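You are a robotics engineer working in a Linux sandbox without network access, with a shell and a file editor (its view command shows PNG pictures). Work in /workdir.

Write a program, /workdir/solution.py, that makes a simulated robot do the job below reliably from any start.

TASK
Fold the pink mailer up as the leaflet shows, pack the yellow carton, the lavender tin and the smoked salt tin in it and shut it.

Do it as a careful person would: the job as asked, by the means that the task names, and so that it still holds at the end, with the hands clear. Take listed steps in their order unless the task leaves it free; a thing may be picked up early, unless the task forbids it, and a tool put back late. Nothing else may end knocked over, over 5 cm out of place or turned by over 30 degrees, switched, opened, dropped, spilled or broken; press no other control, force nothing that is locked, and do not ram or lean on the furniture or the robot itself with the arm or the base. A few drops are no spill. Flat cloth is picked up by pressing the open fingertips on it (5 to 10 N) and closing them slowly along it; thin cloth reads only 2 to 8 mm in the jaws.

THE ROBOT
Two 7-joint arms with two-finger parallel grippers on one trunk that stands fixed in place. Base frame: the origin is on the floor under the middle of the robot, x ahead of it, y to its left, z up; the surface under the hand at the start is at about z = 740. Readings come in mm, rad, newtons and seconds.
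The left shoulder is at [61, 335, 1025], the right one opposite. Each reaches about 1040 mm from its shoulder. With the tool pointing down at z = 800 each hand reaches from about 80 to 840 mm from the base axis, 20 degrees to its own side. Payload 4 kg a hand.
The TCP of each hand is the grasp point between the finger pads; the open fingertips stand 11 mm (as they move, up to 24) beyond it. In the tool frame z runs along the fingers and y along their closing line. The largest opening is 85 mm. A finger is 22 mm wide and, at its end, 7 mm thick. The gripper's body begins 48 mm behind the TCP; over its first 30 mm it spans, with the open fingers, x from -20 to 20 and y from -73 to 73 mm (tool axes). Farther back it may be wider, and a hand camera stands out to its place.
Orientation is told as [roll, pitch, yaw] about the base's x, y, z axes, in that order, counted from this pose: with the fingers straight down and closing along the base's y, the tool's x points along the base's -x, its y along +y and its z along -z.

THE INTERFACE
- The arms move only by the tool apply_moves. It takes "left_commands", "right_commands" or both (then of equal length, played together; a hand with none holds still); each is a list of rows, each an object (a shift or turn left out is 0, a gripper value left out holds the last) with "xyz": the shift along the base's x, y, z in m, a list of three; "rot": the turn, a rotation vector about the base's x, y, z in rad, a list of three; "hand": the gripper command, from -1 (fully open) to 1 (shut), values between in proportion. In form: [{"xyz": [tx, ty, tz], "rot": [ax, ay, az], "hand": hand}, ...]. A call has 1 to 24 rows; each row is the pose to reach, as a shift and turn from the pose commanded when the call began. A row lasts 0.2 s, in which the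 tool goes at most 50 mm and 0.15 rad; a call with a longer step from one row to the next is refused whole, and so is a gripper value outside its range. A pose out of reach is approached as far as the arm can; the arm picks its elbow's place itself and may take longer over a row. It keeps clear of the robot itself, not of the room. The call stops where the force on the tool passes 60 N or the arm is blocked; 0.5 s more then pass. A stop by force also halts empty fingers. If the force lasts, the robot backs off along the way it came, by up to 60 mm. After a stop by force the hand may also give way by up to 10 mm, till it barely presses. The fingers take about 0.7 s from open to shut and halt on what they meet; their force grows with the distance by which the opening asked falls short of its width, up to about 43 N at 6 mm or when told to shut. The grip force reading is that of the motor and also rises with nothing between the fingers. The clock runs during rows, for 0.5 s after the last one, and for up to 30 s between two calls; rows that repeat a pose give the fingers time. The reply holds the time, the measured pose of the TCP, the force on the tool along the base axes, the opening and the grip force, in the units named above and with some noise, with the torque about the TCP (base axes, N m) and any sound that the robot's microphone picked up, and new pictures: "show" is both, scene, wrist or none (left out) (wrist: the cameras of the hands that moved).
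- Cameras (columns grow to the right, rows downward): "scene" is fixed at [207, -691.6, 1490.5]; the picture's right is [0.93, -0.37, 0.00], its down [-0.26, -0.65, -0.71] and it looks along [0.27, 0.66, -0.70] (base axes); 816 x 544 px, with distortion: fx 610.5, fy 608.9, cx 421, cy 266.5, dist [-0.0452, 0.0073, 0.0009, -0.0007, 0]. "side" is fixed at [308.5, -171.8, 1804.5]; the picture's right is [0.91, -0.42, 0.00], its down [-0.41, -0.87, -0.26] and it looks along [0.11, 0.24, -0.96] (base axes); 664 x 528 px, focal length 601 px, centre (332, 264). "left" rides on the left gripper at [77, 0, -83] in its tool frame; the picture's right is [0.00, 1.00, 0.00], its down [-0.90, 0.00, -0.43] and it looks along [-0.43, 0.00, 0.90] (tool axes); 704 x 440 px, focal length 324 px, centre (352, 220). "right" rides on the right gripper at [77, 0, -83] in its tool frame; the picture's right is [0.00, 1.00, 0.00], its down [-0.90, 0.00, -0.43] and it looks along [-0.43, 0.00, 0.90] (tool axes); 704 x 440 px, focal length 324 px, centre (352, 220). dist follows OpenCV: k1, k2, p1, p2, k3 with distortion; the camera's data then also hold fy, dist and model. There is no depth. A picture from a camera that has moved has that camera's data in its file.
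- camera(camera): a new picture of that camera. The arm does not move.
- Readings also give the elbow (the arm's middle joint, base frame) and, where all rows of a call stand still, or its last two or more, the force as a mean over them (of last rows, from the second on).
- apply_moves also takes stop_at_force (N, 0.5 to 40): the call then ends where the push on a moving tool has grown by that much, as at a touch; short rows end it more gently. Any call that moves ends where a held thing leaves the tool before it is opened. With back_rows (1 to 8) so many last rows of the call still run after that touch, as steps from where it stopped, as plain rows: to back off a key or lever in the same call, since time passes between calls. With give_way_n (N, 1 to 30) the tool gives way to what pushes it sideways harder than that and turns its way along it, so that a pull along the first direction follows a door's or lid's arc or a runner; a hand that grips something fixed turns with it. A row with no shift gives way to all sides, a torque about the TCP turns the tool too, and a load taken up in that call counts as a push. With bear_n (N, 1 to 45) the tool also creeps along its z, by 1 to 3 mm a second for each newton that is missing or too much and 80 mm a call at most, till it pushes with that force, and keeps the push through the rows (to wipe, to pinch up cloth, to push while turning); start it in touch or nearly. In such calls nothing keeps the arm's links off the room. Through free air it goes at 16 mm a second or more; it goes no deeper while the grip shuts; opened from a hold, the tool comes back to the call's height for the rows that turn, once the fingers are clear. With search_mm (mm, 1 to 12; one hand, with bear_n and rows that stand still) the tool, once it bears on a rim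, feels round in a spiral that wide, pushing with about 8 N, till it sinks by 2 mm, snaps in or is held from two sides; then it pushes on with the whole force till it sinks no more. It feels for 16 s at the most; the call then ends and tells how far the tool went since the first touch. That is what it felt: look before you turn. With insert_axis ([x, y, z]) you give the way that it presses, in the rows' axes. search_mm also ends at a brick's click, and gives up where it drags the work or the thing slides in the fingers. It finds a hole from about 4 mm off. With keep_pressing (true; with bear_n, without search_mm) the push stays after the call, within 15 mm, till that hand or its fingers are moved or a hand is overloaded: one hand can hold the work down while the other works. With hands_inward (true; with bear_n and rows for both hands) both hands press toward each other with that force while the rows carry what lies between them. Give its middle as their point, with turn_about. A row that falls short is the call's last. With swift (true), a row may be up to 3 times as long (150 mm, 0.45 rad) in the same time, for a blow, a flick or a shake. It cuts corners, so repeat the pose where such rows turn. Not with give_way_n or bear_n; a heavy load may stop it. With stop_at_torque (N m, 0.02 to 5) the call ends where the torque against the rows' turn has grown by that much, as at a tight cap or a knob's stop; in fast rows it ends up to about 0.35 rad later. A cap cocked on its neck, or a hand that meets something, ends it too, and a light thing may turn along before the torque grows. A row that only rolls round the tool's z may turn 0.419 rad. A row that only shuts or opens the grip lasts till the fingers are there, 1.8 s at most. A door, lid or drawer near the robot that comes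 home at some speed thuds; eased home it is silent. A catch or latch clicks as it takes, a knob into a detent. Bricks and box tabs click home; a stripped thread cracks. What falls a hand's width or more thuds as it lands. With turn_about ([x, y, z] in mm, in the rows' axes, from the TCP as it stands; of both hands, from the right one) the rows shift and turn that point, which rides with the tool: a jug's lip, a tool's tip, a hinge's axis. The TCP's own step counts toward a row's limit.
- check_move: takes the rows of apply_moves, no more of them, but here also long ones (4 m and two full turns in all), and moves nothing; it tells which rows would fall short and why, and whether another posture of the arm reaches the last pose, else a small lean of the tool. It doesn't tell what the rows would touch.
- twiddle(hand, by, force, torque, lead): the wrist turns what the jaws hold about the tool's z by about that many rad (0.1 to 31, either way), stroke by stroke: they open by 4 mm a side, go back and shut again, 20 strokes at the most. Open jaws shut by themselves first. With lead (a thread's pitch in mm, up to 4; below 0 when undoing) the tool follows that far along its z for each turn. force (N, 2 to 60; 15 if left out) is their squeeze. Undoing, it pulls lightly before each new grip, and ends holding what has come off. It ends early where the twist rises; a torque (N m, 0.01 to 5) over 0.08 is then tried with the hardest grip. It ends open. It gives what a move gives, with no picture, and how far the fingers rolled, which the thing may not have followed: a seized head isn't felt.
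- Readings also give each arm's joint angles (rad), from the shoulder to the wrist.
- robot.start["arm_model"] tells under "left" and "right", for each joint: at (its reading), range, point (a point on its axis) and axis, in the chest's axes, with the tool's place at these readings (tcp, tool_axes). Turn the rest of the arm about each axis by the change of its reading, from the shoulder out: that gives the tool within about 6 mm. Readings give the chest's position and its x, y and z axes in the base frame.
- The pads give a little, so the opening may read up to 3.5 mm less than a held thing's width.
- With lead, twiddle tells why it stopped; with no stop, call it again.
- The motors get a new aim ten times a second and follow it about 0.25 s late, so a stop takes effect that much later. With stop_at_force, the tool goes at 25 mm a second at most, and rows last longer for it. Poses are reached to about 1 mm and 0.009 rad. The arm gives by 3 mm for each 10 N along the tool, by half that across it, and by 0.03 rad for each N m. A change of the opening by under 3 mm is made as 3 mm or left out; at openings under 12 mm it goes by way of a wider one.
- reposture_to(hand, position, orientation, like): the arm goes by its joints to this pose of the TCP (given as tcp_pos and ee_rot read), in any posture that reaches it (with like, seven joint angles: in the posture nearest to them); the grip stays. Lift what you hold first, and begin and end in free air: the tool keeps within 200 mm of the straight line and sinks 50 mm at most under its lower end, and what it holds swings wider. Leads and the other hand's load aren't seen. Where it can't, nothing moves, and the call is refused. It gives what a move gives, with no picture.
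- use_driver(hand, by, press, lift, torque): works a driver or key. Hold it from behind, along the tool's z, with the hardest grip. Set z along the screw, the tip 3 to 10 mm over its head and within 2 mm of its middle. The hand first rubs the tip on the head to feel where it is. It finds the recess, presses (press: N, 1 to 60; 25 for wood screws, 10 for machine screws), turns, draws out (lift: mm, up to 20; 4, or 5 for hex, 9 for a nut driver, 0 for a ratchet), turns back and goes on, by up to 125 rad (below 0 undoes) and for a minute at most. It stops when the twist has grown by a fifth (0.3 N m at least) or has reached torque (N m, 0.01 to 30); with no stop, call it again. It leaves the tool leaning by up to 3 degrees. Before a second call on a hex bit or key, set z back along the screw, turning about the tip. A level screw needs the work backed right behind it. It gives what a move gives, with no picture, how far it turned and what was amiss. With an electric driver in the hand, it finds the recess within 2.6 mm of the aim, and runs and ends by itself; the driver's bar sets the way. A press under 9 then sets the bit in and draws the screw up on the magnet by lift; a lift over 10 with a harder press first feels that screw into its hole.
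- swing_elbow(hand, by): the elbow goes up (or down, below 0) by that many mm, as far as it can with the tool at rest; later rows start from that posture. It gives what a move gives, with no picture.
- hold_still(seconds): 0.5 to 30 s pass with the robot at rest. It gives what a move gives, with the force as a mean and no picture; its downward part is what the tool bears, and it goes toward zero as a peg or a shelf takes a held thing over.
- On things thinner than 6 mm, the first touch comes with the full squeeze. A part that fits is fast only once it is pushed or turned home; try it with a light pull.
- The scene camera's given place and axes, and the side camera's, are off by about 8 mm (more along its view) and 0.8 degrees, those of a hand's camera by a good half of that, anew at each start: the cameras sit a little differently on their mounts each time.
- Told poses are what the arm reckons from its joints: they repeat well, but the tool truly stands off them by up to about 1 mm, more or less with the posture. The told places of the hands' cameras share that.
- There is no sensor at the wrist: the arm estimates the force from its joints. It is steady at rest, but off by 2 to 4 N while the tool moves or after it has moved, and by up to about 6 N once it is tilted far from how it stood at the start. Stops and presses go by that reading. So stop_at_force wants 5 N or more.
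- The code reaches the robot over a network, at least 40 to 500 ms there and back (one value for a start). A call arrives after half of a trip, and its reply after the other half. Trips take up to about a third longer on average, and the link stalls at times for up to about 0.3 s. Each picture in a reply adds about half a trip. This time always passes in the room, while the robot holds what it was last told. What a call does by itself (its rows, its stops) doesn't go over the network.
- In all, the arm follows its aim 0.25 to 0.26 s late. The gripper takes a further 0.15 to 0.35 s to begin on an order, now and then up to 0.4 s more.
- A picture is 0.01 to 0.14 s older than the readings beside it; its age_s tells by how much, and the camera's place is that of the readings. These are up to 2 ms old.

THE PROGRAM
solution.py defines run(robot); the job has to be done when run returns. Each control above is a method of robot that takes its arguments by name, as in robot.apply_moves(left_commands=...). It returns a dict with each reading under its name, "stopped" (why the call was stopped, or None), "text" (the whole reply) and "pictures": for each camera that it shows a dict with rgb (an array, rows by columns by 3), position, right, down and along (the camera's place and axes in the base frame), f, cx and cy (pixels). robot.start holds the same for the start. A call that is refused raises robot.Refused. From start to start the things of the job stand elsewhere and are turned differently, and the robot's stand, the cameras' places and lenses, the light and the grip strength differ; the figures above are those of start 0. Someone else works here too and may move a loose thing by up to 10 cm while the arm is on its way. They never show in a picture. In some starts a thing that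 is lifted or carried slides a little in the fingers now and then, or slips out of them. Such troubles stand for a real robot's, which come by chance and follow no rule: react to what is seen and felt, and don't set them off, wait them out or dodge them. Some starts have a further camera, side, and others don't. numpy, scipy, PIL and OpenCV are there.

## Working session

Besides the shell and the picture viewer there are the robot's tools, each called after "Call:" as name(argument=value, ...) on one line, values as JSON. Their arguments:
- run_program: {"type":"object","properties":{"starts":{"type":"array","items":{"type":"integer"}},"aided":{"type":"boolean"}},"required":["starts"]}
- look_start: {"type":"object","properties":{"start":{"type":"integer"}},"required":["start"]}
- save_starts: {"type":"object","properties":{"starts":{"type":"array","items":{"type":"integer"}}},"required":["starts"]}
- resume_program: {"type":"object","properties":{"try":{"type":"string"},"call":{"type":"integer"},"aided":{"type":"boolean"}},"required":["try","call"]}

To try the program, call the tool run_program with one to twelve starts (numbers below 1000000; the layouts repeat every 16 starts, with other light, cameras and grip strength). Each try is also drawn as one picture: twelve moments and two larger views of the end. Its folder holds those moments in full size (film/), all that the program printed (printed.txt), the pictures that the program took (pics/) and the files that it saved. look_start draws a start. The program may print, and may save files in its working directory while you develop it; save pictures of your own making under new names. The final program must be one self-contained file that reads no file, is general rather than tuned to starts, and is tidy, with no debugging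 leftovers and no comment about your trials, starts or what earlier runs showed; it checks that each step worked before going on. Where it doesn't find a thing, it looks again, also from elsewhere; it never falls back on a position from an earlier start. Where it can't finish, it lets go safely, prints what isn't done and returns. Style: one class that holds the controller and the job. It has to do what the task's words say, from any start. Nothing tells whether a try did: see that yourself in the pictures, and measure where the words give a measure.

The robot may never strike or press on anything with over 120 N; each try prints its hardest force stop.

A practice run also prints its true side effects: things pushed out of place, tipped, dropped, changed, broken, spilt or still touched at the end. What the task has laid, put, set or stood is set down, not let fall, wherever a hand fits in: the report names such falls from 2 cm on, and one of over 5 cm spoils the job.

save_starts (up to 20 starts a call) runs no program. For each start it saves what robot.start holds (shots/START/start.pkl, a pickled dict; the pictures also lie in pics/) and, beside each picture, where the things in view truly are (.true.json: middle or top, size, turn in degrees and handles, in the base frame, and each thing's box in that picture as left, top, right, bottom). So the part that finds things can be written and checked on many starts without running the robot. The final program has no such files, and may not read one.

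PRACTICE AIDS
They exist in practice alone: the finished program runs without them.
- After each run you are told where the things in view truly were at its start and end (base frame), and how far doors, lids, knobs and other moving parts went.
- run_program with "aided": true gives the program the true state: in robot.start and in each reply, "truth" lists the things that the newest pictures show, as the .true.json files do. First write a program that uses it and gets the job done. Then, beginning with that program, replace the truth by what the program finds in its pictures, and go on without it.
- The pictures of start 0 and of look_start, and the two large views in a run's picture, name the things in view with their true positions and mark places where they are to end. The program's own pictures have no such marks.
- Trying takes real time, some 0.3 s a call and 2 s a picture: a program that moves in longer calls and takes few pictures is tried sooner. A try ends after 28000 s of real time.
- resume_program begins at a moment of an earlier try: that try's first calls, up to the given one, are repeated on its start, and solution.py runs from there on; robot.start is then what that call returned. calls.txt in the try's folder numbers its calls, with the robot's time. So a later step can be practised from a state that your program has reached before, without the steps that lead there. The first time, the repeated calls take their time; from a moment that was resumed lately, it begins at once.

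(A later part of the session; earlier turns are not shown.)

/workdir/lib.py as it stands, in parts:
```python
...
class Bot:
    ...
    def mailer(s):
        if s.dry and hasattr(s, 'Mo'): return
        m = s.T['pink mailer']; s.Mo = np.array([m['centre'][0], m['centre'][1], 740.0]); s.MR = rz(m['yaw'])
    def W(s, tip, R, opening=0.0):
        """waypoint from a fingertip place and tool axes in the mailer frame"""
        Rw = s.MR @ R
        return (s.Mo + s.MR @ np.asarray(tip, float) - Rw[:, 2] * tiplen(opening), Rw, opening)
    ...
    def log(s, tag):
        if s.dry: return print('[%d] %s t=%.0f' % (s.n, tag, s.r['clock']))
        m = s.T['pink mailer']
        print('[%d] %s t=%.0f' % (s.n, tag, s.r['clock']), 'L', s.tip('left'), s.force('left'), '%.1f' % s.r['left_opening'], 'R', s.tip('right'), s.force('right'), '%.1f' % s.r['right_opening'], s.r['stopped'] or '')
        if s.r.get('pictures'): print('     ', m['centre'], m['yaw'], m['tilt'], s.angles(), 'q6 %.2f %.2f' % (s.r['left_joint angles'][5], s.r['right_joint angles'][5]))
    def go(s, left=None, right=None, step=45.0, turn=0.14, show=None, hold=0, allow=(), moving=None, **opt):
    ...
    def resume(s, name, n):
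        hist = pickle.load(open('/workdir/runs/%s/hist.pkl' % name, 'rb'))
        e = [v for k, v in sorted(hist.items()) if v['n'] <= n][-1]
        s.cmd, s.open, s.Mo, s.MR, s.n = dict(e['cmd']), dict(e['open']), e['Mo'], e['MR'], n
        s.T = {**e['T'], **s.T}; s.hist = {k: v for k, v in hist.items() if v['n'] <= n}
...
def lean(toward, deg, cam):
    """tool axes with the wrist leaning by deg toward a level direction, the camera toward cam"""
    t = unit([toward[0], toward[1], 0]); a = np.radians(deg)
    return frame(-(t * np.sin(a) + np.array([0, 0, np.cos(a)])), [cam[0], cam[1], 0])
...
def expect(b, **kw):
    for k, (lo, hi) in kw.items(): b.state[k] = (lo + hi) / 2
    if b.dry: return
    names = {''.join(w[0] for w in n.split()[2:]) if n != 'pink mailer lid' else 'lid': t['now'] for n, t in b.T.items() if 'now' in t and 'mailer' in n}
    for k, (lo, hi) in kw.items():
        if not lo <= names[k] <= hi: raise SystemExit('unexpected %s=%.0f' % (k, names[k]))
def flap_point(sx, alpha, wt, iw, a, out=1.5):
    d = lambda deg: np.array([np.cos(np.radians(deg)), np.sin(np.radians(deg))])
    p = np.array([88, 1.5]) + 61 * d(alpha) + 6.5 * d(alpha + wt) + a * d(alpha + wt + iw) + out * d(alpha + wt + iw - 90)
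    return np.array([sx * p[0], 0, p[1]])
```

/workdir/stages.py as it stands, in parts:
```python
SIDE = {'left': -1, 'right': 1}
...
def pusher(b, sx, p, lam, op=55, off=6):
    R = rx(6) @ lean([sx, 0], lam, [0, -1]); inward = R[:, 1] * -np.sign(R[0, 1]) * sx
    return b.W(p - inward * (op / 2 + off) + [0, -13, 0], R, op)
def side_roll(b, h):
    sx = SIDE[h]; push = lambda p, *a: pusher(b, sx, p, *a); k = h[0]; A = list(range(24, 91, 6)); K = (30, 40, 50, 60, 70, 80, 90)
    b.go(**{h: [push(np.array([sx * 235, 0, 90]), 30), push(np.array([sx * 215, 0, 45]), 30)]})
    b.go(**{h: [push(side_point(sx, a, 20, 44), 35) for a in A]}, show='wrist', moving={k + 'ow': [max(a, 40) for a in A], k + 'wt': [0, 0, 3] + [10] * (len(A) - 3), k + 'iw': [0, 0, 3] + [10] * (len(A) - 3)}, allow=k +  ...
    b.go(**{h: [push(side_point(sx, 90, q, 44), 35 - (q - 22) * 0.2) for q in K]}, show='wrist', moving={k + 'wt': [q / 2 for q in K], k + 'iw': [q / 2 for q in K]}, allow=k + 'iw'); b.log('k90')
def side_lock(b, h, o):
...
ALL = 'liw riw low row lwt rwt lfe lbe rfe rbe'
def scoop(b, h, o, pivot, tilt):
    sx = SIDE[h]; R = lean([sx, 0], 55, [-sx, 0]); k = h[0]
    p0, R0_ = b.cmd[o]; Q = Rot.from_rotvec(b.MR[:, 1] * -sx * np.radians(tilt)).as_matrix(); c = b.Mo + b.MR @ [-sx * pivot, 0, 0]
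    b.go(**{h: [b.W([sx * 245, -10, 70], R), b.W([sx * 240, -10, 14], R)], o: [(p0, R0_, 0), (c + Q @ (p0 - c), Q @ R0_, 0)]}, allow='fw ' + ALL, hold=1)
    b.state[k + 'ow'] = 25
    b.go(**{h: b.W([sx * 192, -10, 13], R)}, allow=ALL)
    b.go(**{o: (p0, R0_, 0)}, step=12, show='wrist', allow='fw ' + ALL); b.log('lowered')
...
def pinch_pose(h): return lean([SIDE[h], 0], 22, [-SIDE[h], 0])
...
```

Call:
resume_program(try="035_start15", call=36, aided=true)

```text
start 15: the program ran to its end; ended at 191 s after 28 calls; force stops 1, the hardest at 60 N; side effects: gift box front is still touched; gift box right side is still touched; picture: runs/036_start15/film.png
truly, at the start (base frame, mm): pink mailer middle [440.0, 183.0, 741.0], turned -78.0 degrees; yellow carton middle [488.0, -304.0, 755.0], turned 7.0 degrees; pink mailer inside top [444.0, 184.0, 743.0], turned -78.0 degrees; lavender tin middle [468.0, -146.0, 756.0], turned 7.0 degrees; smoked salt tin middle [478.0, -225.0, 756.0], turned 7.0 degrees; pink mailer right back ear middle [544.0, 94.0, 741.0], turned to 0.0 degrees (shut 90.0, open 0.0); pink mailer back wall middle [523.0, 201.0, 741.0], turned to -0.0 degrees (shut 90.0, open 0.0); pink mailer right outer wall middle [465.0, 67.0, 741.0], turned to -0.0 degrees (shut 90.0, open 0.0); pink mailer right lid wing middle [625.0, 121.0, 741.0], turned to 0.0 degrees (shut 90.0, open 0.0); orange prep tray middle [478.0, -227.0, 745.0], turned 7.0 degrees; pink mailer lid middle [604.0, 218.0, 741.0], turned to -0.0 degrees (shut 90.0, open 0.0); pink mailer right wall top middle [472.0, 34.0, 741.0], turned to 0.0 degrees (shut 90.0, open 0.0); pink mailer right inner wall middle [479.0, 1.0, 741.0], turned to 0.0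 degrees (shut 90.0, open 0.0); pink mailer right front ear middle [381.0, 60.0, 741.0], turned to -0.0 degrees (shut 90.0, open 0.0); pink mailer left back ear middle [499.0, 307.0, 741.0], turned to 0.0 degrees (shut 90.0, open 0.0); pink mailer front wall middle [358.0, 166.0, 741.0], turned to 0.0 degrees (shut 90.0, open 0.0)
truly, at the end (base frame, mm): pink mailer middle [426.0, 235.0, 743.0], turned -89.0 degrees; yellow carton middle [488.0, -304.0, 755.0], turned 7.0 degrees; pink mailer inside top [430.0, 235.0, 744.0], turned -89.0 degrees; lavender tin middle [468.0, -146.0, 756.0], turned 7.0 degrees; smoked salt tin middle [478.0, -225.0, 756.0], turned 7.0 degrees; pink mailer right wall top middle [428.0, 119.0, 800.0], turned to -0.3 degrees (shut 90.0, open 0.0); pink mailer right inner wall middle [428.0, 104.0, 830.0], turned to 0.9 degrees (shut 90.0, open 0.0); pink mailer front wall middle [372.0, 234.0, 773.0], turned to 90.1 degrees (shut 90.0, open 0.0); pink mailer right outer wall middle [428.0, 133.0, 769.0], turned to 65.0 degrees (shut 90.0, open 0.0); pink mailer left front ear middle [394.0, 320.0, 773.0], turned to 87.4 degrees (shut 90.0, open 0.0); pink mailer right front ear middle [397.0, 148.0, 771.0], turned to 87.7 degrees (shut 90.0, open 0.0); pink mailer right back ear middle [459.0, 149.0, 772.0], turned to 86.0 degrees (shut 90.0, open 0.0); pink mailer right lid wing middle [488.0, 135.0, 855.0], turned to 0.2 degrees (shut 90.0, open 0.0); pink mailer left back ear middle [456.0, 321.0, 774.0], turned to 87.0 degrees (shut 90.0, open 0.0); pink mailer left outer wall middle [424.0, 354.0, 745.0], turned to 0.4 degrees (shut 90.0, open 0.0); pink mailer back wall middle [482.0, 236.0, 773.0], turned to 86.4 degrees (shut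 90.0, open 0.0)
truly, parts that move: pink mailer right back ear turns from 90 (shut) to 0 (open) degrees: 0 at the start, -78.6 to 157.8 on the way, 86 at the end; pink mailer back wall turns from 90 (shut) to 0 (open) degrees: -0 at the start, -0 to 162.5 on the way, 86.4 at the end; pink mailer right outer wall turns from 90 (shut) to 0 (open) degrees: -0 at the start, -0.1 to 65.3 on the way, 65 at the end; pink mailer right lid wing turns from 90 (shut) to 0 (open) degrees: 0 at the start, 0 to 0.2 on the way, 0.2 at the end; pink mailer lid turns from 90 (shut) to 0 (open) degrees: -0 at the start, -0 to 1.5 on the way, 0.9 at the end; pink mailer right wall top turns from 90 (shut) to 0 (open) degrees: 0 at the start, -0.6 to 5.7 on the way, -0.3 at the end; pink mailer right inner wall turns from 90 (shut) to 0 (open) degrees: 0 at the start, 0 to 5 on the way, 0.9 at the end; pink mailer right front ear turns from 90 (shut) to 0 (open) degrees: -0 at the start, -70.7 to 155.6 on the way, 87.7 at the end
90.6 -22.5 110.1] [ 0.4 -1.1 -1.5] 0.0 
[52] ear over t=159 L [-16.9   1.3   5.4] [-1.6 -1.7 26.1] 58.3 R [ 61.4 -32.4  13.5] [ 0.3  0.7 -1.6] 0.0 
      [434.0, 229.0, 741.0] -86.0 0 bw=87 fw=88 lbe=87 lfe=88 low=0 lid=1 rbe=-45 rfe=156 riw=0 row=0 rwt=-0 q6 0.69 0.45
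[53] ear free t=161 L [-16.9   1.3   5.4] [-1.8 -1.6 26.1] 58.3 R [160.3  -0.5  25.1] [-0.6 -2.1 -2.4] 0.0 
      [434.0, 229.0, 741.0] -86.0 0 bw=87 fw=86 lbe=87 lfe=88 low=0 lid=1 rbe=-45 rfe=84 riw=0 row=0 rwt=-0 q6 0.69 0.37
[55] ear over t=167 L [-16.9   1.4   5.3] [-0.8 -1.7 26.3] 58.0 R [61.4 32.2 13. ] [ 0.7 -2.4 -2.9] 0.0 
      [434.0, 229.0, 741.0] -86.0 0 bw=88 fw=86 lbe=87 lfe=88 low=0 lid=1 rbe=158 rfe=84 rlw=0 row=0 rwt=-0 q6 0.69 -0.30
[56] ear free t=170 L [-16.9   1.5   5.3] [-0.6 -1.6 26.2] 58.0 R [159.5  -0.2  24. ] [ 1.6 -0.3 -2.2] 0.0 
      [434.0, 229.0, 741.0] -86.0 0 bw=87 fw=86 lbe=87 lfe=88 low=0 lid=1 rbe=85 rfe=84 riw=0 row=0 rwt=-0 q6 0.69 -0.02
   >> stopped in row 3 (left hand): the held thing left the tool; the commanded pose is now the measured one
[59] pinch t=179 L [-31.4 -54.2  27.6] [-0.5  0.2 -0.4] 2.9 R [160.5  -0.1  24.9] [ 0.4 -2.  -2.4] 0.0 
[60] moved t=180 L [-31.4 -54.   27.8] [ 0.4  0.1 -1. ] 2.9 R [230.4  -0.4  70.3] [-0.3 -1.9 -2. ] 0.0 
      [425.0, 231.0, 742.0] -90.0 0 bw=87 fw=90 lbe=87 lfe=88 llw=1 low=0 lwt=0 lid=1 rfe=84 riw=0 rwt=-0 q6 0.41 0.38
[61] tilted t=185 L [-35.9 -53.9  53.2] [ 0.2  0.5 -0.5] 2.9 R [240.7 -10.4  14.8] [-0.  -1.7 -2.4] 0.0 
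      [425.0, 232.0, 766.0] -90.0 10 bw=87 fw=84 lbe=87 lfe=88 low=3 lwt=1 lid=1 rfe=84 riw=0 row=0 rwt=-0 q6 0.52 0.02
[63] lowered t=188 L [-30.6 -54.2  28.4] [ 0.2  0.8 -2.1] 2.9 R [193.   -9.9  13.8] [ 0.7 -2.7 -2.6] 0.0 
      [425.0, 231.0, 743.0] -90.0 0 bw=87 fw=90 lbe=87 lfe=88 low=1 lwt=1 rbe=85 rfe=84 riw=5 row=11 rwt=6 q6 0.40 -0.07
   >> stopped in row 9 (right hand): the force on the tool passed its limit at 60 N (the readings are from after the stop); the commanded pose is now the measured one
[64] STOP t=191 L [-32.9 -54.1  29.1] [-1.6 -0.3  0.1] 2.9 R [117.2  -8.   45.2] [ 1.5 -2.  -2.6] 0.0 stopped in row 9 (right hand): the force on the tool passed its limit at 60 N (the readings are from after the stop); the commanded pose is now the measured one
      [426.0, 235.0, 743.0] -89.0 1 bw=86 fw=90 lbe=87 lfe=87 low=0 rbe=86 rfe=88 riw=1 rlw=0 row=65 rwt=-0 q6 0.40 -0.12
     q [-0.81, 0.79, -0.89, 2.26, 0.56, 0.4, 1.11] [-0.19, 1.25, -0.99, 2.01, 0.28, -0.12, 1.14]
stopped
```

```bash
cd /workdir; cat runs/036_start15/printed.txt | head -24
```

```text
   >> stopped in row 4 (left hand): the held thing left the tool; the commanded pose is now the measured one
[40] hold t=125 L [-190.   -19.8  110.2] [-0.1  0.9 -0.8] 0.0 R [15.7  0.8  5.1] [ 5.5 -3.7 14.4] 57.6 
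[42] ear over t=132 L [-61.1 -32.8  13.2] [-0.9  2.  -2.5] 0.0 R [15.2  2.   5.2] [ 4.5 -2.5 14. ] 57.6 
      [436.0, 229.0, 741.0] -87.0 0 bw=96 fw=86 lbe=-45 lfe=163 llw=1 low=0 lwt=0 lid=1 rbe=-45 rfe=-38 row=0 q6 1.23 1.02
[43] ear free t=134 L [-160.8   -0.5   25.7] [ 0.4  2.4 -1.6] 0.0 R [15.2  2.   5.2] [ 4.5 -2.6 14. ] 57.6 
      [436.0, 229.0, 741.0] -87.0 0 bw=96 fw=85 lbe=-45 lfe=88 liw=0 low=0 lwt=0 lid=1 rbe=-45 rfe=-38 row=0 q6 1.36 1.02
[45] ear over t=140 L [-61.1  32.   13.7] [-1.8  0.5 -0.7] 0.0 R [14.8  1.   5.3] [ 3.8 -3.  13.6] 57.6 
      [434.0, 230.0, 741.0] -86.0 0 bw=87 fw=85 lbe=162 lfe=88 llw=1 low=0 lwt=0 lid=1 rbe=-45 rfe=-38 row=0 q6 0.86 1.02
[46] ear free t=143 L [-160.2   -0.2   24.2] [-1.4  2.  -1.6] 0.0 R [14.8  1.1  5.3] [ 3.8 -3.  13.6] 57.6 
      [434.0, 230.0, 741.0] -86.0 0 bw=87 fw=85 lbe=87 lfe=88 liw=0 low=0 lwt=0 lid=1 rbe=-45 rfe=-38 row=0 q6 1.23 1.02
   >> stopped in row 4 (right hand): the held thing left the tool; the commanded pose is now the measured one
[50] hold t=152 L [-17.    1.3   5.4] [-1.7 -2.  26.2] 58.3 R [190.6 -22.5 110.1] [ 0.4 -1.1 -1.5] 0.0 
[52] ear over t=159 L [-16.9   1.3   5.4] [-1.6 -1.7 26.1] 58.3 R [ 61.4 -32.4  13.5] [ 0.3  0.7 -1.6] 0.0 
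      [434.0, 229.0, 741.0] -86.0 0 bw=87 fw=88 lbe=87 lfe=88 low=0 lid=1 rbe=-45 rfe=156 riw=0 row=0 rwt=-0 q6 0.69 0.45
[53] ear free t=161 L [-16.9   1.3   5.4] [-1.8 -1.6 26.1] 58.3 R [160.3  -0.5  25.1] [-0.6 -2.1 -2.4] 0.0 
      [434.0, 229.0, 741.0] -86.0 0 bw=87 fw=86 lbe=87 lfe=88 low=0 lid=1 rbe=-45 rfe=84 riw=0 row=0 rwt=-0 q6 0.69 0.37
[55] ear over t=167 L [-16.9   1.4   5.3] [-0.8 -1.7 26.3] 58.0 R [61.4 32.2 13. ] [ 0.7 -2.4 -2.9] 0.0 
      [434.0, 229.0, 741.0] -86.0 0 bw=88 fw=86 lbe=87 lfe=88 low=0 lid=1 rbe=158 rfe=84 rlw=0 row=0 rwt=-0 q6 0.69 -0.30
[56] ear free t=170 L [-16.9   1.5   5.3] [-0.6 -1.6 26.2] 58.0 R [159.5  -0.2  24. ] [ 1.6 -0.3 -2.2] 0.0 
      [434.0, 229.0, 741.0] -86.0 0 bw=87 fw=86 lbe=87 lfe=88 low=0 lid=1 rbe=85 rfe=84 riw=0 row=0 rwt=-0 q6 0.69 -0.02
   >> stopped in row 3 (left hand): the held thing left the tool; the commanded pose is now the measured one
[59] pinch t=179 L [-31.4 -54.2  27.6] [-0.5  0.2 -0.4] 2.9 R [160.5  -0.1  24.9] [ 0.4 -2.  -2.4] 0.0 
[60] moved t=180 L [-31.4 -54.   27.8] [ 0.4  0.1 -1. ] 2.9 R [230.4  -0.4  70.3] [-0.3 -1.9 -2. ] 0.0 
      [425.0, 231.0, 742.0] -90.0 0 bw=87 fw=90 lbe=87 lfe=88 llw=1 low=0 lwt=0 lid=1 rfe=84 riw=0 rwt=-0 q6 0.41 0.38
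```

```bash
cd /workdir
cat >> stages.py <<'E'
def raise_side(b, h):
    sx = SIDE[h]; R = lean([sx, 0], 55, [-sx, 0]); k = h[0]
    upper = lambda al, push=0: b.W(flap_point(sx, al, 7, 6, 34) + [-sx * push, -12, 0] - R[:, 0] * 11, R)
    A = list(range(14, 92, 11))
    b.go(**{h: [upper(a, a / 30) for a in A] + [upper(91, 3)] * 2 + [upper(a, -2) for a in (78, 64, 50, 36, 24)] + [b.W([sx * 235, -12, 50], R)]}, show='wrist', moving={k + 'ow': [max(a, 22) for a in A] + [90, 90, 78, 64, 50, 45, 45, 45]}, allow=ALL); b.log('raised')
    expect(b, **{k + 'ow': (28, 55)})
def wall_grip(b, h):
    sx = SIDE[h]; RG = lean([0, -1], 6, [0, -1])
    b.go(**{h: b.W([sx * 84.5, -13, 24], RG, 0)}, hold=3, allow=ALL); b.log('wall grip')
def unpinch(b, h):
    sx = SIDE[h]; R = pinch_pose(h)
    b.go(**{h: [b.W([sx * 32, -54, 28], R, 30), b.W([sx * 60, -58, 100], R, 30), b.W([sx * 130, -58, 110], R, 0), b.W([sx * 240, -20, 90], lean([sx, 0], 50, [-sx, 0]))]}, show='wrist', allow='fw'); b.log('away')
E
cat > e.py <<'E'
def run(robot):
    b = Bot(robot); b.resume('036_start15', 63)
    try:
        raise_side(b, 'right'); side_roll(b, 'right'); side_lock(b, 'right', 'left')
        expect(b, rwt=(78, 102))
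        wall_grip(b, 'right'); unpinch(b, 'left'); b.mailer()
        scoop(b, 'left', 'right', 89.5, 7); raise_side(b, 'left'); side_roll(b, 'left'); side_lock(b, 'left', 'right')
        RG = lean([0, -1], 6, [0, -1])
        b.go(right=b.W([84.5, -13, 24], RG, 30), hold=2)
        b.go(left=[b.W([-84.5, -20, 90], RG, 30), b.W([-160, -40, 150], RG, 30)], right=[b.W([84.5, -20, 90], RG, 30), b.W([160, -40, 150], RG, 30)], show='both'); b.log('clear')
    except SystemExit as e: print(e)
E
cat lib.py stages.py e.py > solution.py
```

```text
(no output)
```

Call:
resume_program(try="036_start15", call=63, aided=true)

```text
start 15: the program ran to its end; ended at 193 s after 1 calls; force stops 0; side effects: gift box front is still touched; picture: runs/037_start15/film.png
truly, at the start (base frame, mm): pink mailer middle [440.0, 183.0, 741.0], turned -78.0 degrees; yellow carton middle [488.0, -304.0, 755.0], turned 7.0 degrees; pink mailer inside top [444.0, 184.0, 743.0], turned -78.0 degrees; lavender tin middle [468.0, -146.0, 756.0], turned 7.0 degrees; smoked salt tin middle [478.0, -225.0, 756.0], turned 7.0 degrees; pink mailer right back ear middle [544.0, 94.0, 741.0], turned to 0.0 degrees (shut 90.0, open 0.0); pink mailer back wall middle [523.0, 201.0, 741.0], turned to -0.0 degrees (shut 90.0, open 0.0); pink mailer right outer wall middle [465.0, 67.0, 741.0], turned to -0.0 degrees (shut 90.0, open 0.0); pink mailer right lid wing middle [625.0, 121.0, 741.0], turned to 0.0 degrees (shut 90.0, open 0.0); orange prep tray middle [478.0, -227.0, 745.0], turned 7.0 degrees; pink mailer lid middle [604.0, 218.0, 741.0], turned to -0.0 degrees (shut 90.0, open 0.0); pink mailer right wall top middle [472.0, 34.0, 741.0], turned to 0.0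 degrees (shut 90.0, open 0.0); pink mailer right inner wall middle [479.0, 1.0, 741.0], turned to 0.0 degrees (shut 90.0, open 0.0); pink mailer right front ear middle [381.0, 60.0, 741.0], turned to -0.0 degrees (shut 90.0, open 0.0); pink mailer left back ear middle [499.0, 307.0, 741.0], turned to 0.0 degrees (shut 90.0, open 0.0); pink mailer front wall middle [358.0, 166.0, 741.0], turned to 0.0 degrees (shut 90.0, open 0.0)
truly, at the end (base frame, mm): pink mailer middle [425.0, 231.0, 742.0], turned -90.0 degrees; yellow carton middle [488.0, -304.0, 755.0], turned 7.0 degrees; pink mailer inside top [429.0, 231.0, 743.0], turned -90.0 degrees; lavender tin middle [468.0, -146.0, 756.0], turned 7.0 degrees; smoked salt tin middle [478.0, -225.0, 756.0], turned 7.0 degrees; pink mailer front wall middle [371.0, 231.0, 773.0], turned to 89.7 degrees (shut 90.0, open 0.0); pink mailer left front ear middle [395.0, 317.0, 772.0], turned to 87.5 degrees (shut 90.0, open 0.0); pink mailer right inner wall middle [426.0, 69.0, 806.0], turned to 1.4 degrees (shut 90.0, open 0.0); pink mailer left back ear middle [457.0, 317.0, 772.0], turned to 87.1 degrees (shut 90.0, open 0.0); pink mailer left outer wall middle [425.0, 350.0, 743.0], turned to 0.8 degrees (shut 90.0, open 0.0); pink mailer back wall middle [481.0, 231.0, 772.0], turned to 86.7 degrees (shut 90.0, open 0.0); pink mailer right wall top middle [426.0, 94.0, 784.0], turned to 1.3 degrees (shut 90.0, open 0.0); pink mailer right front ear middle [395.0, 144.0, 771.0], turned to 85.0 degrees (shut 90.0, open 0.0); pink mailer left wall top middle [425.0, 384.0, 743.0], turned to 1.2 degrees (shut 90.0, open 0.0); pink mailer lid middle [486.0, 231.0, 855.0], turned to 0.8 degrees (shut 90.0, open 0.0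); pink mailer left lid wing middle [485.0, 330.0, 855.0], turned to 0.7 degrees (shut 90.0, open 0.0)
truly, parts that move: pink mailer right back ear turns from 90 (shut) to 0 (open) degrees: 0 at the start, -44.6 to 157.8 on the way, 85 at the end; pink mailer back wall turns from 90 (shut) to 0 (open) degrees: -0 at the start, -0 to 96.5 on the way, 86.7 at the end; pink mailer right outer wall turns from 90 (shut) to 0 (open) degrees: -0 at the start, -0 to 11.3 on the way, 11.3 at the end; pink mailer right lid wing turns from 90 (shut) to 0 (open) degrees: 0 at the start, 0 to 0.2 on the way, 0.2 at the end; pink mailer lid turns from 90 (shut) to 0 (open) degrees: -0 at the start, -0 to 1.4 on the way, 0.8 at the end; pink mailer right wall top turns from 90 (shut) to 0 (open) degrees: 0 at the start, -0.4 to 5.7 on the way, 1.3 at the end; pink mailer right inner wall turns from 90 (shut) to 0 (open) degrees: 0 at the start, 0 to 5 on the way, 1.4 at the end; pink mailer right front ear turns from 90 (shut) to 0 (open) degrees: -0 at the start, -38.5 to 155.6 on the way, 85 at the end
[64] raised t=193 L [-30.5 -54.1  28.3] [ 0.2  1.6 -2. ] 2.9 R [236.2 -12.4  51.1] [ 0.2 -0.7 -1.9] 0.0 
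      [425.0, 231.0, 742.0] -90.0 0 bw=87 fw=90 lbe=87 lfe=88 llw=1 low=1 lwt=1 lid=1 rfe=85 riw=1 rwt=1 q6 0.40 0.04
unexpected row=11
```

```bash
cd /workdir; cat runs/037_start15/printed.txt | head -28
```

```text
[64] raised t=193 L [-30.5 -54.1  28.3] [ 0.2  1.6 -2. ] 2.9 R [236.2 -12.4  51.1] [ 0.2 -0.7 -1.9] 0.0 
      [425.0, 231.0, 742.0] -90.0 0 bw=87 fw=90 lbe=87 lfe=88 llw=1 low=1 lwt=1 lid=1 rfe=85 riw=1 rwt=1 q6 0.40 0.04
unexpected row=11
```

```bash
cd /workdir; python3 - <<'E'
s=open('lib.py').read()
s=s.replace("for n, t in b.T.items() if 'now' in t and 'mailer' in n}\n    for k, (lo, hi) in kw.items():\n        if not lo","for n, t in b.T.items() if 'now' in t and 'mailer' in n and n in b.seen}\n    for k, (lo, hi) in kw.items():\n        if k in names and not lo")
open('lib.py','w').write(s)
E
cat lib.py stages.py e.py > solution.py
```

```text
(no output)
```

Call:
resume_program(try="036_start15", call=63, aided=true)

```text
start 15: the program ran to its end; ended at 213 s after 9 calls; force stops 0; side effects: gift box front is still touched; picture: runs/038_start15/film.png
truly, at the start (base frame, mm): pink mailer middle [440.0, 183.0, 741.0], turned -78.0 degrees; yellow carton middle [488.0, -304.0, 755.0], turned 7.0 degrees; pink mailer inside top [444.0, 184.0, 743.0], turned -78.0 degrees; lavender tin middle [468.0, -146.0, 756.0], turned 7.0 degrees; smoked salt tin middle [478.0, -225.0, 756.0], turned 7.0 degrees; pink mailer right back ear middle [544.0, 94.0, 741.0], turned to 0.0 degrees (shut 90.0, open 0.0); pink mailer back wall middle [523.0, 201.0, 741.0], turned to -0.0 degrees (shut 90.0, open 0.0); pink mailer right outer wall middle [465.0, 67.0, 741.0], turned to -0.0 degrees (shut 90.0, open 0.0);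 pink mailer right lid wing middle [625.0, 121.0, 741.0], turned to 0.0 degrees (shut 90.0, open 0.0); orange prep tray middle [478.0, -227.0, 745.0], turned 7.0 degrees; pink mailer lid middle [604.0, 218.0, 741.0], turned to -0.0 degrees (shut 90.0, open 0.0); pink mailer right wall top middle [472.0, 34.0, 741.0], turned to 0.0 degrees (shut 90.0, open 0.0); pink mailer right inner wall middle [479.0, 1.0, 741.0], turned to 0.0 degrees (shut 90.0, open 0.0); pink mailer right front ear middle [381.0, 60.0, 741.0], turned to -0.0 degrees (shut 90.0, open 0.0); pink mailer left back ear middle [499.0, 307.0, 741.0], turned to 0.0 degrees (shut 90.0, open 0.0); pink mailer front wall middle [358.0, 166.0, 741.0], turned to 0.0 degrees (shut 90.0, open 0.0)
truly, at the end (base frame, mm): pink mailer middle [425.0, 231.0, 742.0], turned -90.0 degrees; yellow carton middle [488.0, -304.0, 755.0], turned 7.0 degrees; pink mailer inside top [429.0, 231.0, 743.0], turned -90.0 degrees; lavender tin middle [468.0, -146.0, 756.0], turned 7.0 degrees; smoked salt tin middle [478.0, -225.0, 756.0], turned 7.0 degrees; pink mailer right inner wall middle [425.0, 152.0, 775.0], turned to 102.7 degrees (shut 90.0, open 0.0); pink mailer right outer wall middle [425.0, 142.0, 772.0], turned to 89.5 degrees (shut 90.0, open 0.0); pink mailer right front ear middle [395.0, 146.0, 771.0], turned to 89.5 degrees (shut 90.0, open 0.0); pink mailer right wall top middle [426.0, 145.0, 804.0], turned to 71.4 degrees (shut 90.0, open 0.0); pink mailer front wall middle [371.0, 231.0, 772.0], turned to 89.9 degrees (shut 90.0, open 0.0); pink mailer right back ear middle [457.0, 146.0, 772.0], turned to 89.4 degrees (shut 90.0, open 0.0); pink mailer left front ear middle [395.0, 317.0, 771.0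], turned to 87.4 degrees (shut 90.0, open 0.0); pink mailer left back ear middle [457.0, 317.0, 772.0], turned to 87.1 degrees (shut 90.0, open 0.0); pink mailer right lid wing middle [485.0, 132.0, 855.0], turned to 0.2 degrees (shut 90.0, open 0.0); pink mailer left outer wall middle [425.0, 350.0, 742.0], turned to 0.7 degrees (shut 90.0, open 0.0); pink mailer back wall middle [481.0, 231.0, 772.0], turned to 86.7 degrees (shut 90.0, open 0.0)
truly, parts that move: pink mailer right back ear turns from 90 (shut) to 0 (open) degrees: 0 at the start, 0 to 90 on the way, 89.4 at the end; pink mailer back wall turns from 90 (shut) to 0 (open) degrees: -0 at the start, -0 to 86.7 on the way, 86.7 at the end; pink mailer right outer wall turns from 90 (shut) to 0 (open) degrees: -0 at the start, -0 to 90.4 on the way, 89.5 at the end; pink mailer right lid wing turns from 90 (shut) to 0 (open) degrees: 0 at the start, 0 to 0.2 on the way, 0.2 at the end; pink mailer lid turns from 90 (shut) to 0 (open) degrees: -0 at the start, -0 to 0.8 on the way, 0.8 at the end; pink mailer right wall top turns from 90 (shut) to 0 (open) degrees: 0 at the start, 0 to 98.4 on the way, 71.4 at the end; pink mailer right inner wall turns from 90 (shut) to 0 (open) degrees: 0 at the start, 0 to 102.7 on the way, 102.7 at the end; pink mailer right front ear turns from 90 (shut) to 0 (open) degrees: -0 at the start, -0 to 90 on the way, 89.5 at the end
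[64] raised t=193 L [-30.6 -54.1  28.3] [ 0.8  1.3 -1.8] 2.9 R [235.3 -12.6  50.4] [ 0.1 -0.3 -1.4] 0.0 
      [425.0, 231.0, 742.0] -90.0 0 bw=87 fw=90 lbe=87 lfe=88 llw=1 low=1 lwt=1 lid=1 rfe=85 riw=1 rwt=1 q6 0.40 0.04
[66] 90 t=200 L [-30.8 -54.   28.3] [-0.4  1.1 -1.8] 2.9 R [101.5 -10.9  91.7] [ 3.  -2.  -1.7] 54.4 
      [425.0, 231.0, 742.0] -90.0 0 bw=87 fw=90 lbe=87 lfe=88 low=1 rbe=90 rfe=90 riw=8 rlw=0 row=90 rwt=10 q6 0.40 0.22
[67] k90 t=203 L [-30.5 -54.2  28. ] [ 1.   1.3 -3.4] 2.9 R [ 70.8 -12.5  57.4] [ 1.1 -2.6  1.4] 54.7 
      [425.0, 231.0, 742.0] -90.0 0 bw=87 fw=90 lbe=87 lfe=88 low=1 rbe=90 rfe=90 riw=12 rlw=0 row=90 rwt=76 q6 0.40 0.55
[68] k120 t=204 L [-30.7 -54.1  27.6] [ 1.   0.8 -2.7] 2.9 R [ 68.7 -12.6  44.7] [0.3 0.1 1.4] 44.8 
      [425.0, 231.0, 742.0] -90.0 0 bw=87 fw=90 lbe=87 lfe=88 low=1 rbe=89 rfe=90 riw=14 rlw=0 row=89 rwt=98 q6 0.40 0.86
[69] k150 t=206 L [-30.6 -54.2  27.6] [ 1.1 -0.2 -2.6] 2.9 R [ 75.9 -13.2  32.7] [-0.4 -1.8  1.9] 30.1 
      [425.0, 231.0, 742.0] -90.0 0 bw=87 fw=90 lbe=87 lfe=88 low=1 rbe=89 rfe=90 riw=47 rlw=0 row=90 rwt=98 q6 0.40 1.07
[70] k170 t=208 L [-29.9 -54.1  27.7] [ 3.1  0.7 -3. ] 2.9 R [ 80.5 -13.1  26.8] [-2.1 -2.6  2.6] 21.6 
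      [425.0, 230.0, 742.0] -90.0 0 bw=87 fw=90 lbe=87 lfe=88 low=1 rbe=89 rfe=89 riw=64 rlw=0 row=89 rwt=97 q6 0.40 1.05
[71] shut t=210 L [-29.8 -54.2  27.5] [ 2.3  0.1 -1.5] 2.9 R [ 82.3 -13.2  27.3] [-2.  -1.3  6.9] 18.4 
      [425.0, 230.0, 741.0] -90.0 0 bw=87 fw=90 lbe=87 lfe=88 low=1 rbe=89 rfe=89 riw=80 rlw=0 row=89 rwt=86 q6 0.40 1.02
[72] open t=213 L [-30.9 -54.2  28. ] [ 0.2  0.2 -2.9] 2.9 R [ 85.8 -13.1  22.8] [ 0.1 -0.8 -0.7] 29.5 
      [425.0, 231.0, 742.0] -90.0 0 bw=87 fw=90 lbe=87 lfe=87 low=1 rbe=89 rfe=90 riw=103 rlw=0 row=90 rwt=71 q6 0.40 1.04
unexpected rwt=71
```

```bash
cd /workdir; cat runs/038_start15/printed.txt | head -24
```

```text
[64] raised t=193 L [-30.6 -54.1  28.3] [ 0.8  1.3 -1.8] 2.9 R [235.3 -12.6  50.4] [ 0.1 -0.3 -1.4] 0.0 
      [425.0, 231.0, 742.0] -90.0 0 bw=87 fw=90 lbe=87 lfe=88 llw=1 low=1 lwt=1 lid=1 rfe=85 riw=1 rwt=1 q6 0.40 0.04
[66] 90 t=200 L [-30.8 -54.   28.3] [-0.4  1.1 -1.8] 2.9 R [101.5 -10.9  91.7] [ 3.  -2.  -1.7] 54.4 
      [425.0, 231.0, 742.0] -90.0 0 bw=87 fw=90 lbe=87 lfe=88 low=1 rbe=90 rfe=90 riw=8 rlw=0 row=90 rwt=10 q6 0.40 0.22
[67] k90 t=203 L [-30.5 -54.2  28. ] [ 1.   1.3 -3.4] 2.9 R [ 70.8 -12.5  57.4] [ 1.1 -2.6  1.4] 54.7 
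      [425.0, 231.0, 742.0] -90.0 0 bw=87 fw=90 lbe=87 lfe=88 low=1 rbe=90 rfe=90 riw=12 rlw=0 row=90 rwt=76 q6 0.40 0.55
[68] k120 t=204 L [-30.7 -54.1  27.6] [ 1.   0.8 -2.7] 2.9 R [ 68.7 -12.6  44.7] [0.3 0.1 1.4] 44.8 
      [425.0, 231.0, 742.0] -90.0 0 bw=87 fw=90 lbe=87 lfe=88 low=1 rbe=89 rfe=90 riw=14 rlw=0 row=89 rwt=98 q6 0.40 0.86
[69] k150 t=206 L [-30.6 -54.2  27.6] [ 1.1 -0.2 -2.6] 2.9 R [ 75.9 -13.2  32.7] [-0.4 -1.8  1.9] 30.1 
      [425.0, 231.0, 742.0] -90.0 0 bw=87 fw=90 lbe=87 lfe=88 low=1 rbe=89 rfe=90 riw=47 rlw=0 row=90 rwt=98 q6 0.40 1.07
[70] k170 t=208 L [-29.9 -54.1  27.7] [ 3.1  0.7 -3. ] 2.9 R [ 80.5 -13.1  26.8] [-2.1 -2.6  2.6] 21.6 
      [425.0, 230.0, 742.0] -90.0 0 bw=87 fw=90 lbe=87 lfe=88 low=1 rbe=89 rfe=89 riw=64 rlw=0 row=89 rwt=97 q6 0.40 1.05
[71] shut t=210 L [-29.8 -54.2  27.5] [ 2.3  0.1 -1.5] 2.9 R [ 82.3 -13.2  27.3] [-2.  -1.3  6.9] 18.4 
      [425.0, 230.0, 741.0] -90.0 0 bw=87 fw=90 lbe=87 lfe=88 low=1 rbe=89 rfe=89 riw=80 rlw=0 row=89 rwt=86 q6 0.40 1.02
[72] open t=213 L [-30.9 -54.2  28. ] [ 0.2  0.2 -2.9] 2.9 R [ 85.8 -13.1  22.8] [ 0.1 -0.8 -0.7] 29.5 
      [425.0, 231.0, 742.0] -90.0 0 bw=87 fw=90 lbe=87 lfe=87 low=1 rbe=89 rfe=90 riw=103 rlw=0 row=90 rwt=71 q6 0.40 1.04
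unexpected rwt=71
```

```bash
cd /workdir
cat >> stages.py <<'E'
def side_lock(b, h, o):
    sx = SIDE[h]; k = h[0]; RG = lean([0, -1], 6, [0, -1])
    def at(q, a, lam):
        wt = min(0.72 * q, 92); p = flap_point(sx, 90, wt, q - wt, a); op = (91 - sx * p[0]) / np.cos(np.radians(lam))
        return pusher(b, sx, p, lam, op, 0)
    b.go(**{h: [at(100, 42, 17), at(110, 42, 13), at(120, 42, 9)] + [at(q, 42 + (q - 120) * 0.15, max(0, (140 - q) * .4)) for q in (126, 132, 138, 144, 150, 156)]}, hold=1, show='wrist', allow=ALL); b.log('k156')
    P = lambda op, z: b.W([sx * min(85, 90.5 - op / 2), -13, z], RG, op)
    b.go(**{h: [P(26, 20), P(22, 21), P(18, 23), P(14, 25), P(0, 26)]}, hold=4, show='wrist', allow=ALL); b.log('shut'); print(b.r[h + '_grip_force'])
    b.go(**{h: [P(0, 24), P(13, 20)]}, hold=3, show='wrist', allow=ALL); b.log('ease')
    b.go(**{h: b.W([sx * 85, -13, 22], RG, 30)}, hold=3, show='wrist', allow=ALL); b.log('open')
E
cat lib.py stages.py e.py > solution.py
```

```text
(no output)
```

Call:
resume_program(try="036_start15", call=63, aided=true)

```text
start 15: the program ran to its end; ended at 211 s after 8 calls; force stops 0; side effects: gift box front is still touched; picture: runs/039_start15/film.png
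truly, at the start (base frame, mm): pink mailer middle [440.0, 183.0, 741.0], turned -78.0 degrees; yellow carton middle [488.0, -304.0, 755.0], turned 7.0 degrees; pink mailer inside top [444.0, 184.0, 743.0], turned -78.0 degrees; lavender tin middle [468.0, -146.0, 756.0], turned 7.0 degrees; smoked salt tin middle [478.0, -225.0, 756.0], turned 7.0 degrees; pink mailer right back ear middle [544.0, 94.0, 741.0], turned to 0.0 degrees (shut 90.0, open 0.0); pink mailer back wall middle [523.0, 201.0, 741.0], turned to -0.0 degrees (shut 90.0, open 0.0); pink mailer right outer wall middle [465.0, 67.0, 741.0], turned to -0.0 degrees (shut 90.0, open 0.0); pink mailer right lid wing middle [625.0, 121.0, 741.0], turned to 0.0 degrees (shut 90.0, open 0.0); orange prep tray middle [478.0, -227.0, 745.0], turned 7.0 degrees; pink mailer lid middle [604.0, 218.0, 741.0], turned to -0.0 degrees (shut 90.0, open 0.0); pink mailer right wall top middle [472.0, 34.0, 741.0], turned to 0.0 degrees (shut 90.0, open 0.0); pink mailer right inner wall middle [479.0, 1.0, 741.0], turned to 0.0 degrees (shut 90.0, open 0.0); pink mailer right front ear middle [381.0, 60.0, 741.0], turned to -0.0 degrees (shut 90.0, open 0.0); pink mailer left back ear middle [499.0, 307.0, 741.0], turned to 0.0 degrees (shut 90.0, open 0.0); pink mailer front wall middle [358.0, 166.0, 741.0], turned to 0.0 degrees (shut 90.0, open 0.0)
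truly, at the end (base frame, mm): pink mailer middle [425.0, 231.0, 742.0], turned -90.0 degrees; yellow carton middle [488.0, -304.0, 755.0], turned 7.0 degrees; pink mailer inside top [429.0, 231.0, 743.0], turned -90.0 degrees; lavender tin middle [468.0, -146.0, 756.0], turned 7.0 degrees; smoked salt tin middle [478.0, -225.0, 756.0], turned 7.0 degrees; pink mailer right inner wall middle [426.0, 150.0, 774.0], turned to 102.1 degrees (shut 90.0, open 0.0); pink mailer right outer wall middle [426.0, 143.0, 772.0], turned to 89.7 degrees (shut 90.0, open 0.0); pink mailer right front ear middle [395.0, 146.0, 771.0], turned to 89.5 degrees (shut 90.0, open 0.0); pink mailer right wall top middle [426.0, 146.0, 804.0], turned to 77.1 degrees (shut 90.0, open 0.0); pink mailer front wall middle [371.0, 231.0, 772.0], turned to 89.9 degrees (shut 90.0, open 0.0); pink mailer right back ear middle [457.0, 146.0, 772.0], turned to 89.5 degrees (shut 90.0, open 0.0); pink mailer left front ear middle [395.0, 317.0, 771.0], turned to 87.4 degrees (shut 90.0, open 0.0); pink mailer left back ear middle [457.0, 317.0, 772.0], turned to 87.0 degrees (shut 90.0, open 0.0); pink mailer right lid wing middle [486.0, 132.0, 855.0], turned to 0.2 degrees (shut 90.0, open 0.0); pink mailer left outer wall middle [425.0, 350.0, 742.0], turned to 0.7 degrees (shut 90.0, open 0.0); pink mailer back wall middle [481.0, 231.0, 772.0], turned to 86.8 degrees (shut 90.0, open 0.0)
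truly, parts that move: pink mailer right back ear turns from 90 (shut) to 0 (open) degrees: 0 at the start, 0 to 90 on the way, 89.5 at the end; pink mailer back wall turns from 90 (shut) to 0 (open) degrees: -0 at the start, -0 to 86.8 on the way, 86.8 at the end; pink mailer right outer wall turns from 90 (shut) to 0 (open) degrees: -0 at the start, -0 to 90.4 on the way, 89.7 at the end; pink mailer right lid wing turns from 90 (shut) to 0 (open) degrees: 0 at the start, 0 to 0.2 on the way, 0.2 at the end; pink mailer lid turns from 90 (shut) to 0 (open) degrees: -0 at the start, -0 to 0.8 on the way, 0.8 at the end; pink mailer right wall top turns from 90 (shut) to 0 (open) degrees: 0 at the start, 0 to 98.1 on the way, 77.1 at the end; pink mailer right inner wall turns from 90 (shut) to 0 (open) degrees: 0 at the start, 0 to 110.2 on the way, 102.1 at the end; pink mailer right front ear turns from 90 (shut) to 0 (open) degrees: -0 at the start, -0 to 90 on the way, 89.5 at the end
[64] raised t=193 L [-30.5 -54.1  28.3] [ 0.2  1.6 -2. ] 2.9 R [236.2 -12.4  51.1] [ 0.2 -0.7 -1.9] 0.0 
      [425.0, 231.0, 742.0] -90.0 0 bw=87 fw=90 lbe=87 lfe=88 llw=1 low=1 lwt=1 lid=1 rfe=85 riw=1 rwt=1 q6 0.40 0.04
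[66] 90 t=200 L [-30.8 -54.1  28.3] [-0.7  1.  -2. ] 2.9 R [102.5 -10.9  92.2] [ 1.7 -0.6 -1.4] 54.7 
      [425.0, 231.0, 742.0] -90.0 0 bw=87 fw=90 lbe=87 lfe=88 low=1 rbe=90 rfe=90 riw=8 rlw=0 row=90 rwt=9 q6 0.40 0.21
[67] k90 t=202 L [-30.5 -54.3  28. ] [ 0.8  0.6 -3.9] 2.9 R [ 72.1 -11.9  58.1] [-1.1 -0.5 -0.2] 54.7 
      [425.0, 231.0, 742.0] -90.0 0 bw=87 fw=90 lbe=87 lfe=88 low=1 rbe=90 rfe=90 riw=12 rlw=0 row=90 rwt=75 q6 0.40 0.56
[68] k156 t=205 L [-30.2 -53.9  27.8] [ 0.7  1.9 -2.4] 2.9 R [ 76.8 -13.2  20.1] [-1.1 -0.6 -0.7] 30.4 
      [425.0, 231.0, 742.0] -90.0 0 bw=87 fw=90 lbe=87 lfe=88 low=1 rbe=89 rfe=89 riw=57 rlw=0 row=89 rwt=98 q6 0.40 1.05
[69] shut t=208 L [-29.9 -53.6  28.1] [1.4 2.6 0.4] 2.9 R [ 86.1 -13.   26. ] [-1.3 -2.1 -2.4] 9.2 
      [425.0, 230.0, 743.0] -90.0 1 bw=87 fw=91 lbe=87 lfe=87 low=1 rbe=90 rfe=90 riw=110 rlw=0 row=90 rwt=70 q6 0.40 1.05
22.4
[70] ease t=210 L [-30.6 -54.   27.8] [-0.3  1.7 -0.6] 2.9 R [ 85.3 -13.1  21.5] [ 0.9 -1.1  0.2] 13.1 
      [425.0, 231.0, 742.0] -90.0 0 bw=87 fw=90 lbe=87 lfe=87 low=1 rbe=90 rfe=90 riw=102 rlw=0 row=90 rwt=77 q6 0.40 1.03
[71] open t=211 L [-30.6 -54.   27.9] [-0.4  1.6 -0.4] 2.9 R [ 86.1 -12.8  23.5] [ 1.  -0.9 -0.9] 30.4 
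      [425.0, 231.0, 742.0] -90.0 0 bw=87 fw=90 lbe=87 lfe=87 low=1 rbe=90 rfe=90 riw=102 rlw=0 row=90 rwt=77 q6 0.40 1.03
unexpected rwt=77
```

```bash
cd /workdir; cat runs/039_start15/printed.txt | head -24
```

```text
[64] raised t=193 L [-30.5 -54.1  28.3] [ 0.2  1.6 -2. ] 2.9 R [236.2 -12.4  51.1] [ 0.2 -0.7 -1.9] 0.0 
      [425.0, 231.0, 742.0] -90.0 0 bw=87 fw=90 lbe=87 lfe=88 llw=1 low=1 lwt=1 lid=1 rfe=85 riw=1 rwt=1 q6 0.40 0.04
[66] 90 t=200 L [-30.8 -54.1  28.3] [-0.7  1.  -2. ] 2.9 R [102.5 -10.9  92.2] [ 1.7 -0.6 -1.4] 54.7 
      [425.0, 231.0, 742.0] -90.0 0 bw=87 fw=90 lbe=87 lfe=88 low=1 rbe=90 rfe=90 riw=8 rlw=0 row=90 rwt=9 q6 0.40 0.21
[67] k90 t=202 L [-30.5 -54.3  28. ] [ 0.8  0.6 -3.9] 2.9 R [ 72.1 -11.9  58.1] [-1.1 -0.5 -0.2] 54.7 
      [425.0, 231.0, 742.0] -90.0 0 bw=87 fw=90 lbe=87 lfe=88 low=1 rbe=90 rfe=90 riw=12 rlw=0 row=90 rwt=75 q6 0.40 0.56
[68] k156 t=205 L [-30.2 -53.9  27.8] [ 0.7  1.9 -2.4] 2.9 R [ 76.8 -13.2  20.1] [-1.1 -0.6 -0.7] 30.4 
      [425.0, 231.0, 742.0] -90.0 0 bw=87 fw=90 lbe=87 lfe=88 low=1 rbe=89 rfe=89 riw=57 rlw=0 row=89 rwt=98 q6 0.40 1.05
[69] shut t=208 L [-29.9 -53.6  28.1] [1.4 2.6 0.4] 2.9 R [ 86.1 -13.   26. ] [-1.3 -2.1 -2.4] 9.2 
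      [425.0, 230.0, 743.0] -90.0 1 bw=87 fw=91 lbe=87 lfe=87 low=1 rbe=90 rfe=90 riw=110 rlw=0 row=90 rwt=70 q6 0.40 1.05
22.4
[70] ease t=210 L [-30.6 -54.   27.8] [-0.3  1.7 -0.6] 2.9 R [ 85.3 -13.1  21.5] [ 0.9 -1.1  0.2] 13.1 
      [425.0, 231.0, 742.0] -90.0 0 bw=87 fw=90 lbe=87 lfe=87 low=1 rbe=90 rfe=90 riw=102 rlw=0 row=90 rwt=77 q6 0.40 1.03
[71] open t=211 L [-30.6 -54.   27.9] [-0.4  1.6 -0.4] 2.9 R [ 86.1 -12.8  23.5] [ 1.  -0.9 -0.9] 30.4 
      [425.0, 231.0, 742.0] -90.0 0 bw=87 fw=90 lbe=87 lfe=87 low=1 rbe=90 rfe=90 riw=102 rlw=0 row=90 rwt=77 q6 0.40 1.03
unexpected rwt=77
```

```bash
cd /workdir
python3 - <<'E'
s=open('stages.py').read()
old="""    b.go(**{h: [P(0, 24), P(13, 20)]}, hold=3, show='wrist', allow=ALL); b.log('ease')
    b.go(**{h: b.W([sx * 85, -13, 22], RG, 30)}, hold=3, show='wrist', allow=ALL); b.log('open')
"""
new="""    b.go(**{h: [P(0, 24), P(13, 20)]}, hold=3, allow=ALL)
    T = lambda X, z, op: b.W([sx * X, -13, z], RG, op)
    b.go(**{h: [T(85, 20, 24)] * 2 + [T(85, 74, 24), T(83, 74, 0)]}, hold=3, show='wrist', allow=ALL); b.log('above')
    for z in (57, 52):
        b.go(**{h: T(82.5, z, 0)}, step=8, hold=2, show='wrist', allow=ALL); b.log('press')
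    b.go(**{h: [T(83, 74, 0)] + [T(85, 74, 30)] * 4 + [T(85, 24, 30)]}, show='wrist', allow=ALL); b.log('straddle')
"""
assert old in s
open('stages.py','w').write(s.replace(old,new))
E
cat lib.py stages.py e.py > solution.py
```

```text
(no output)
```

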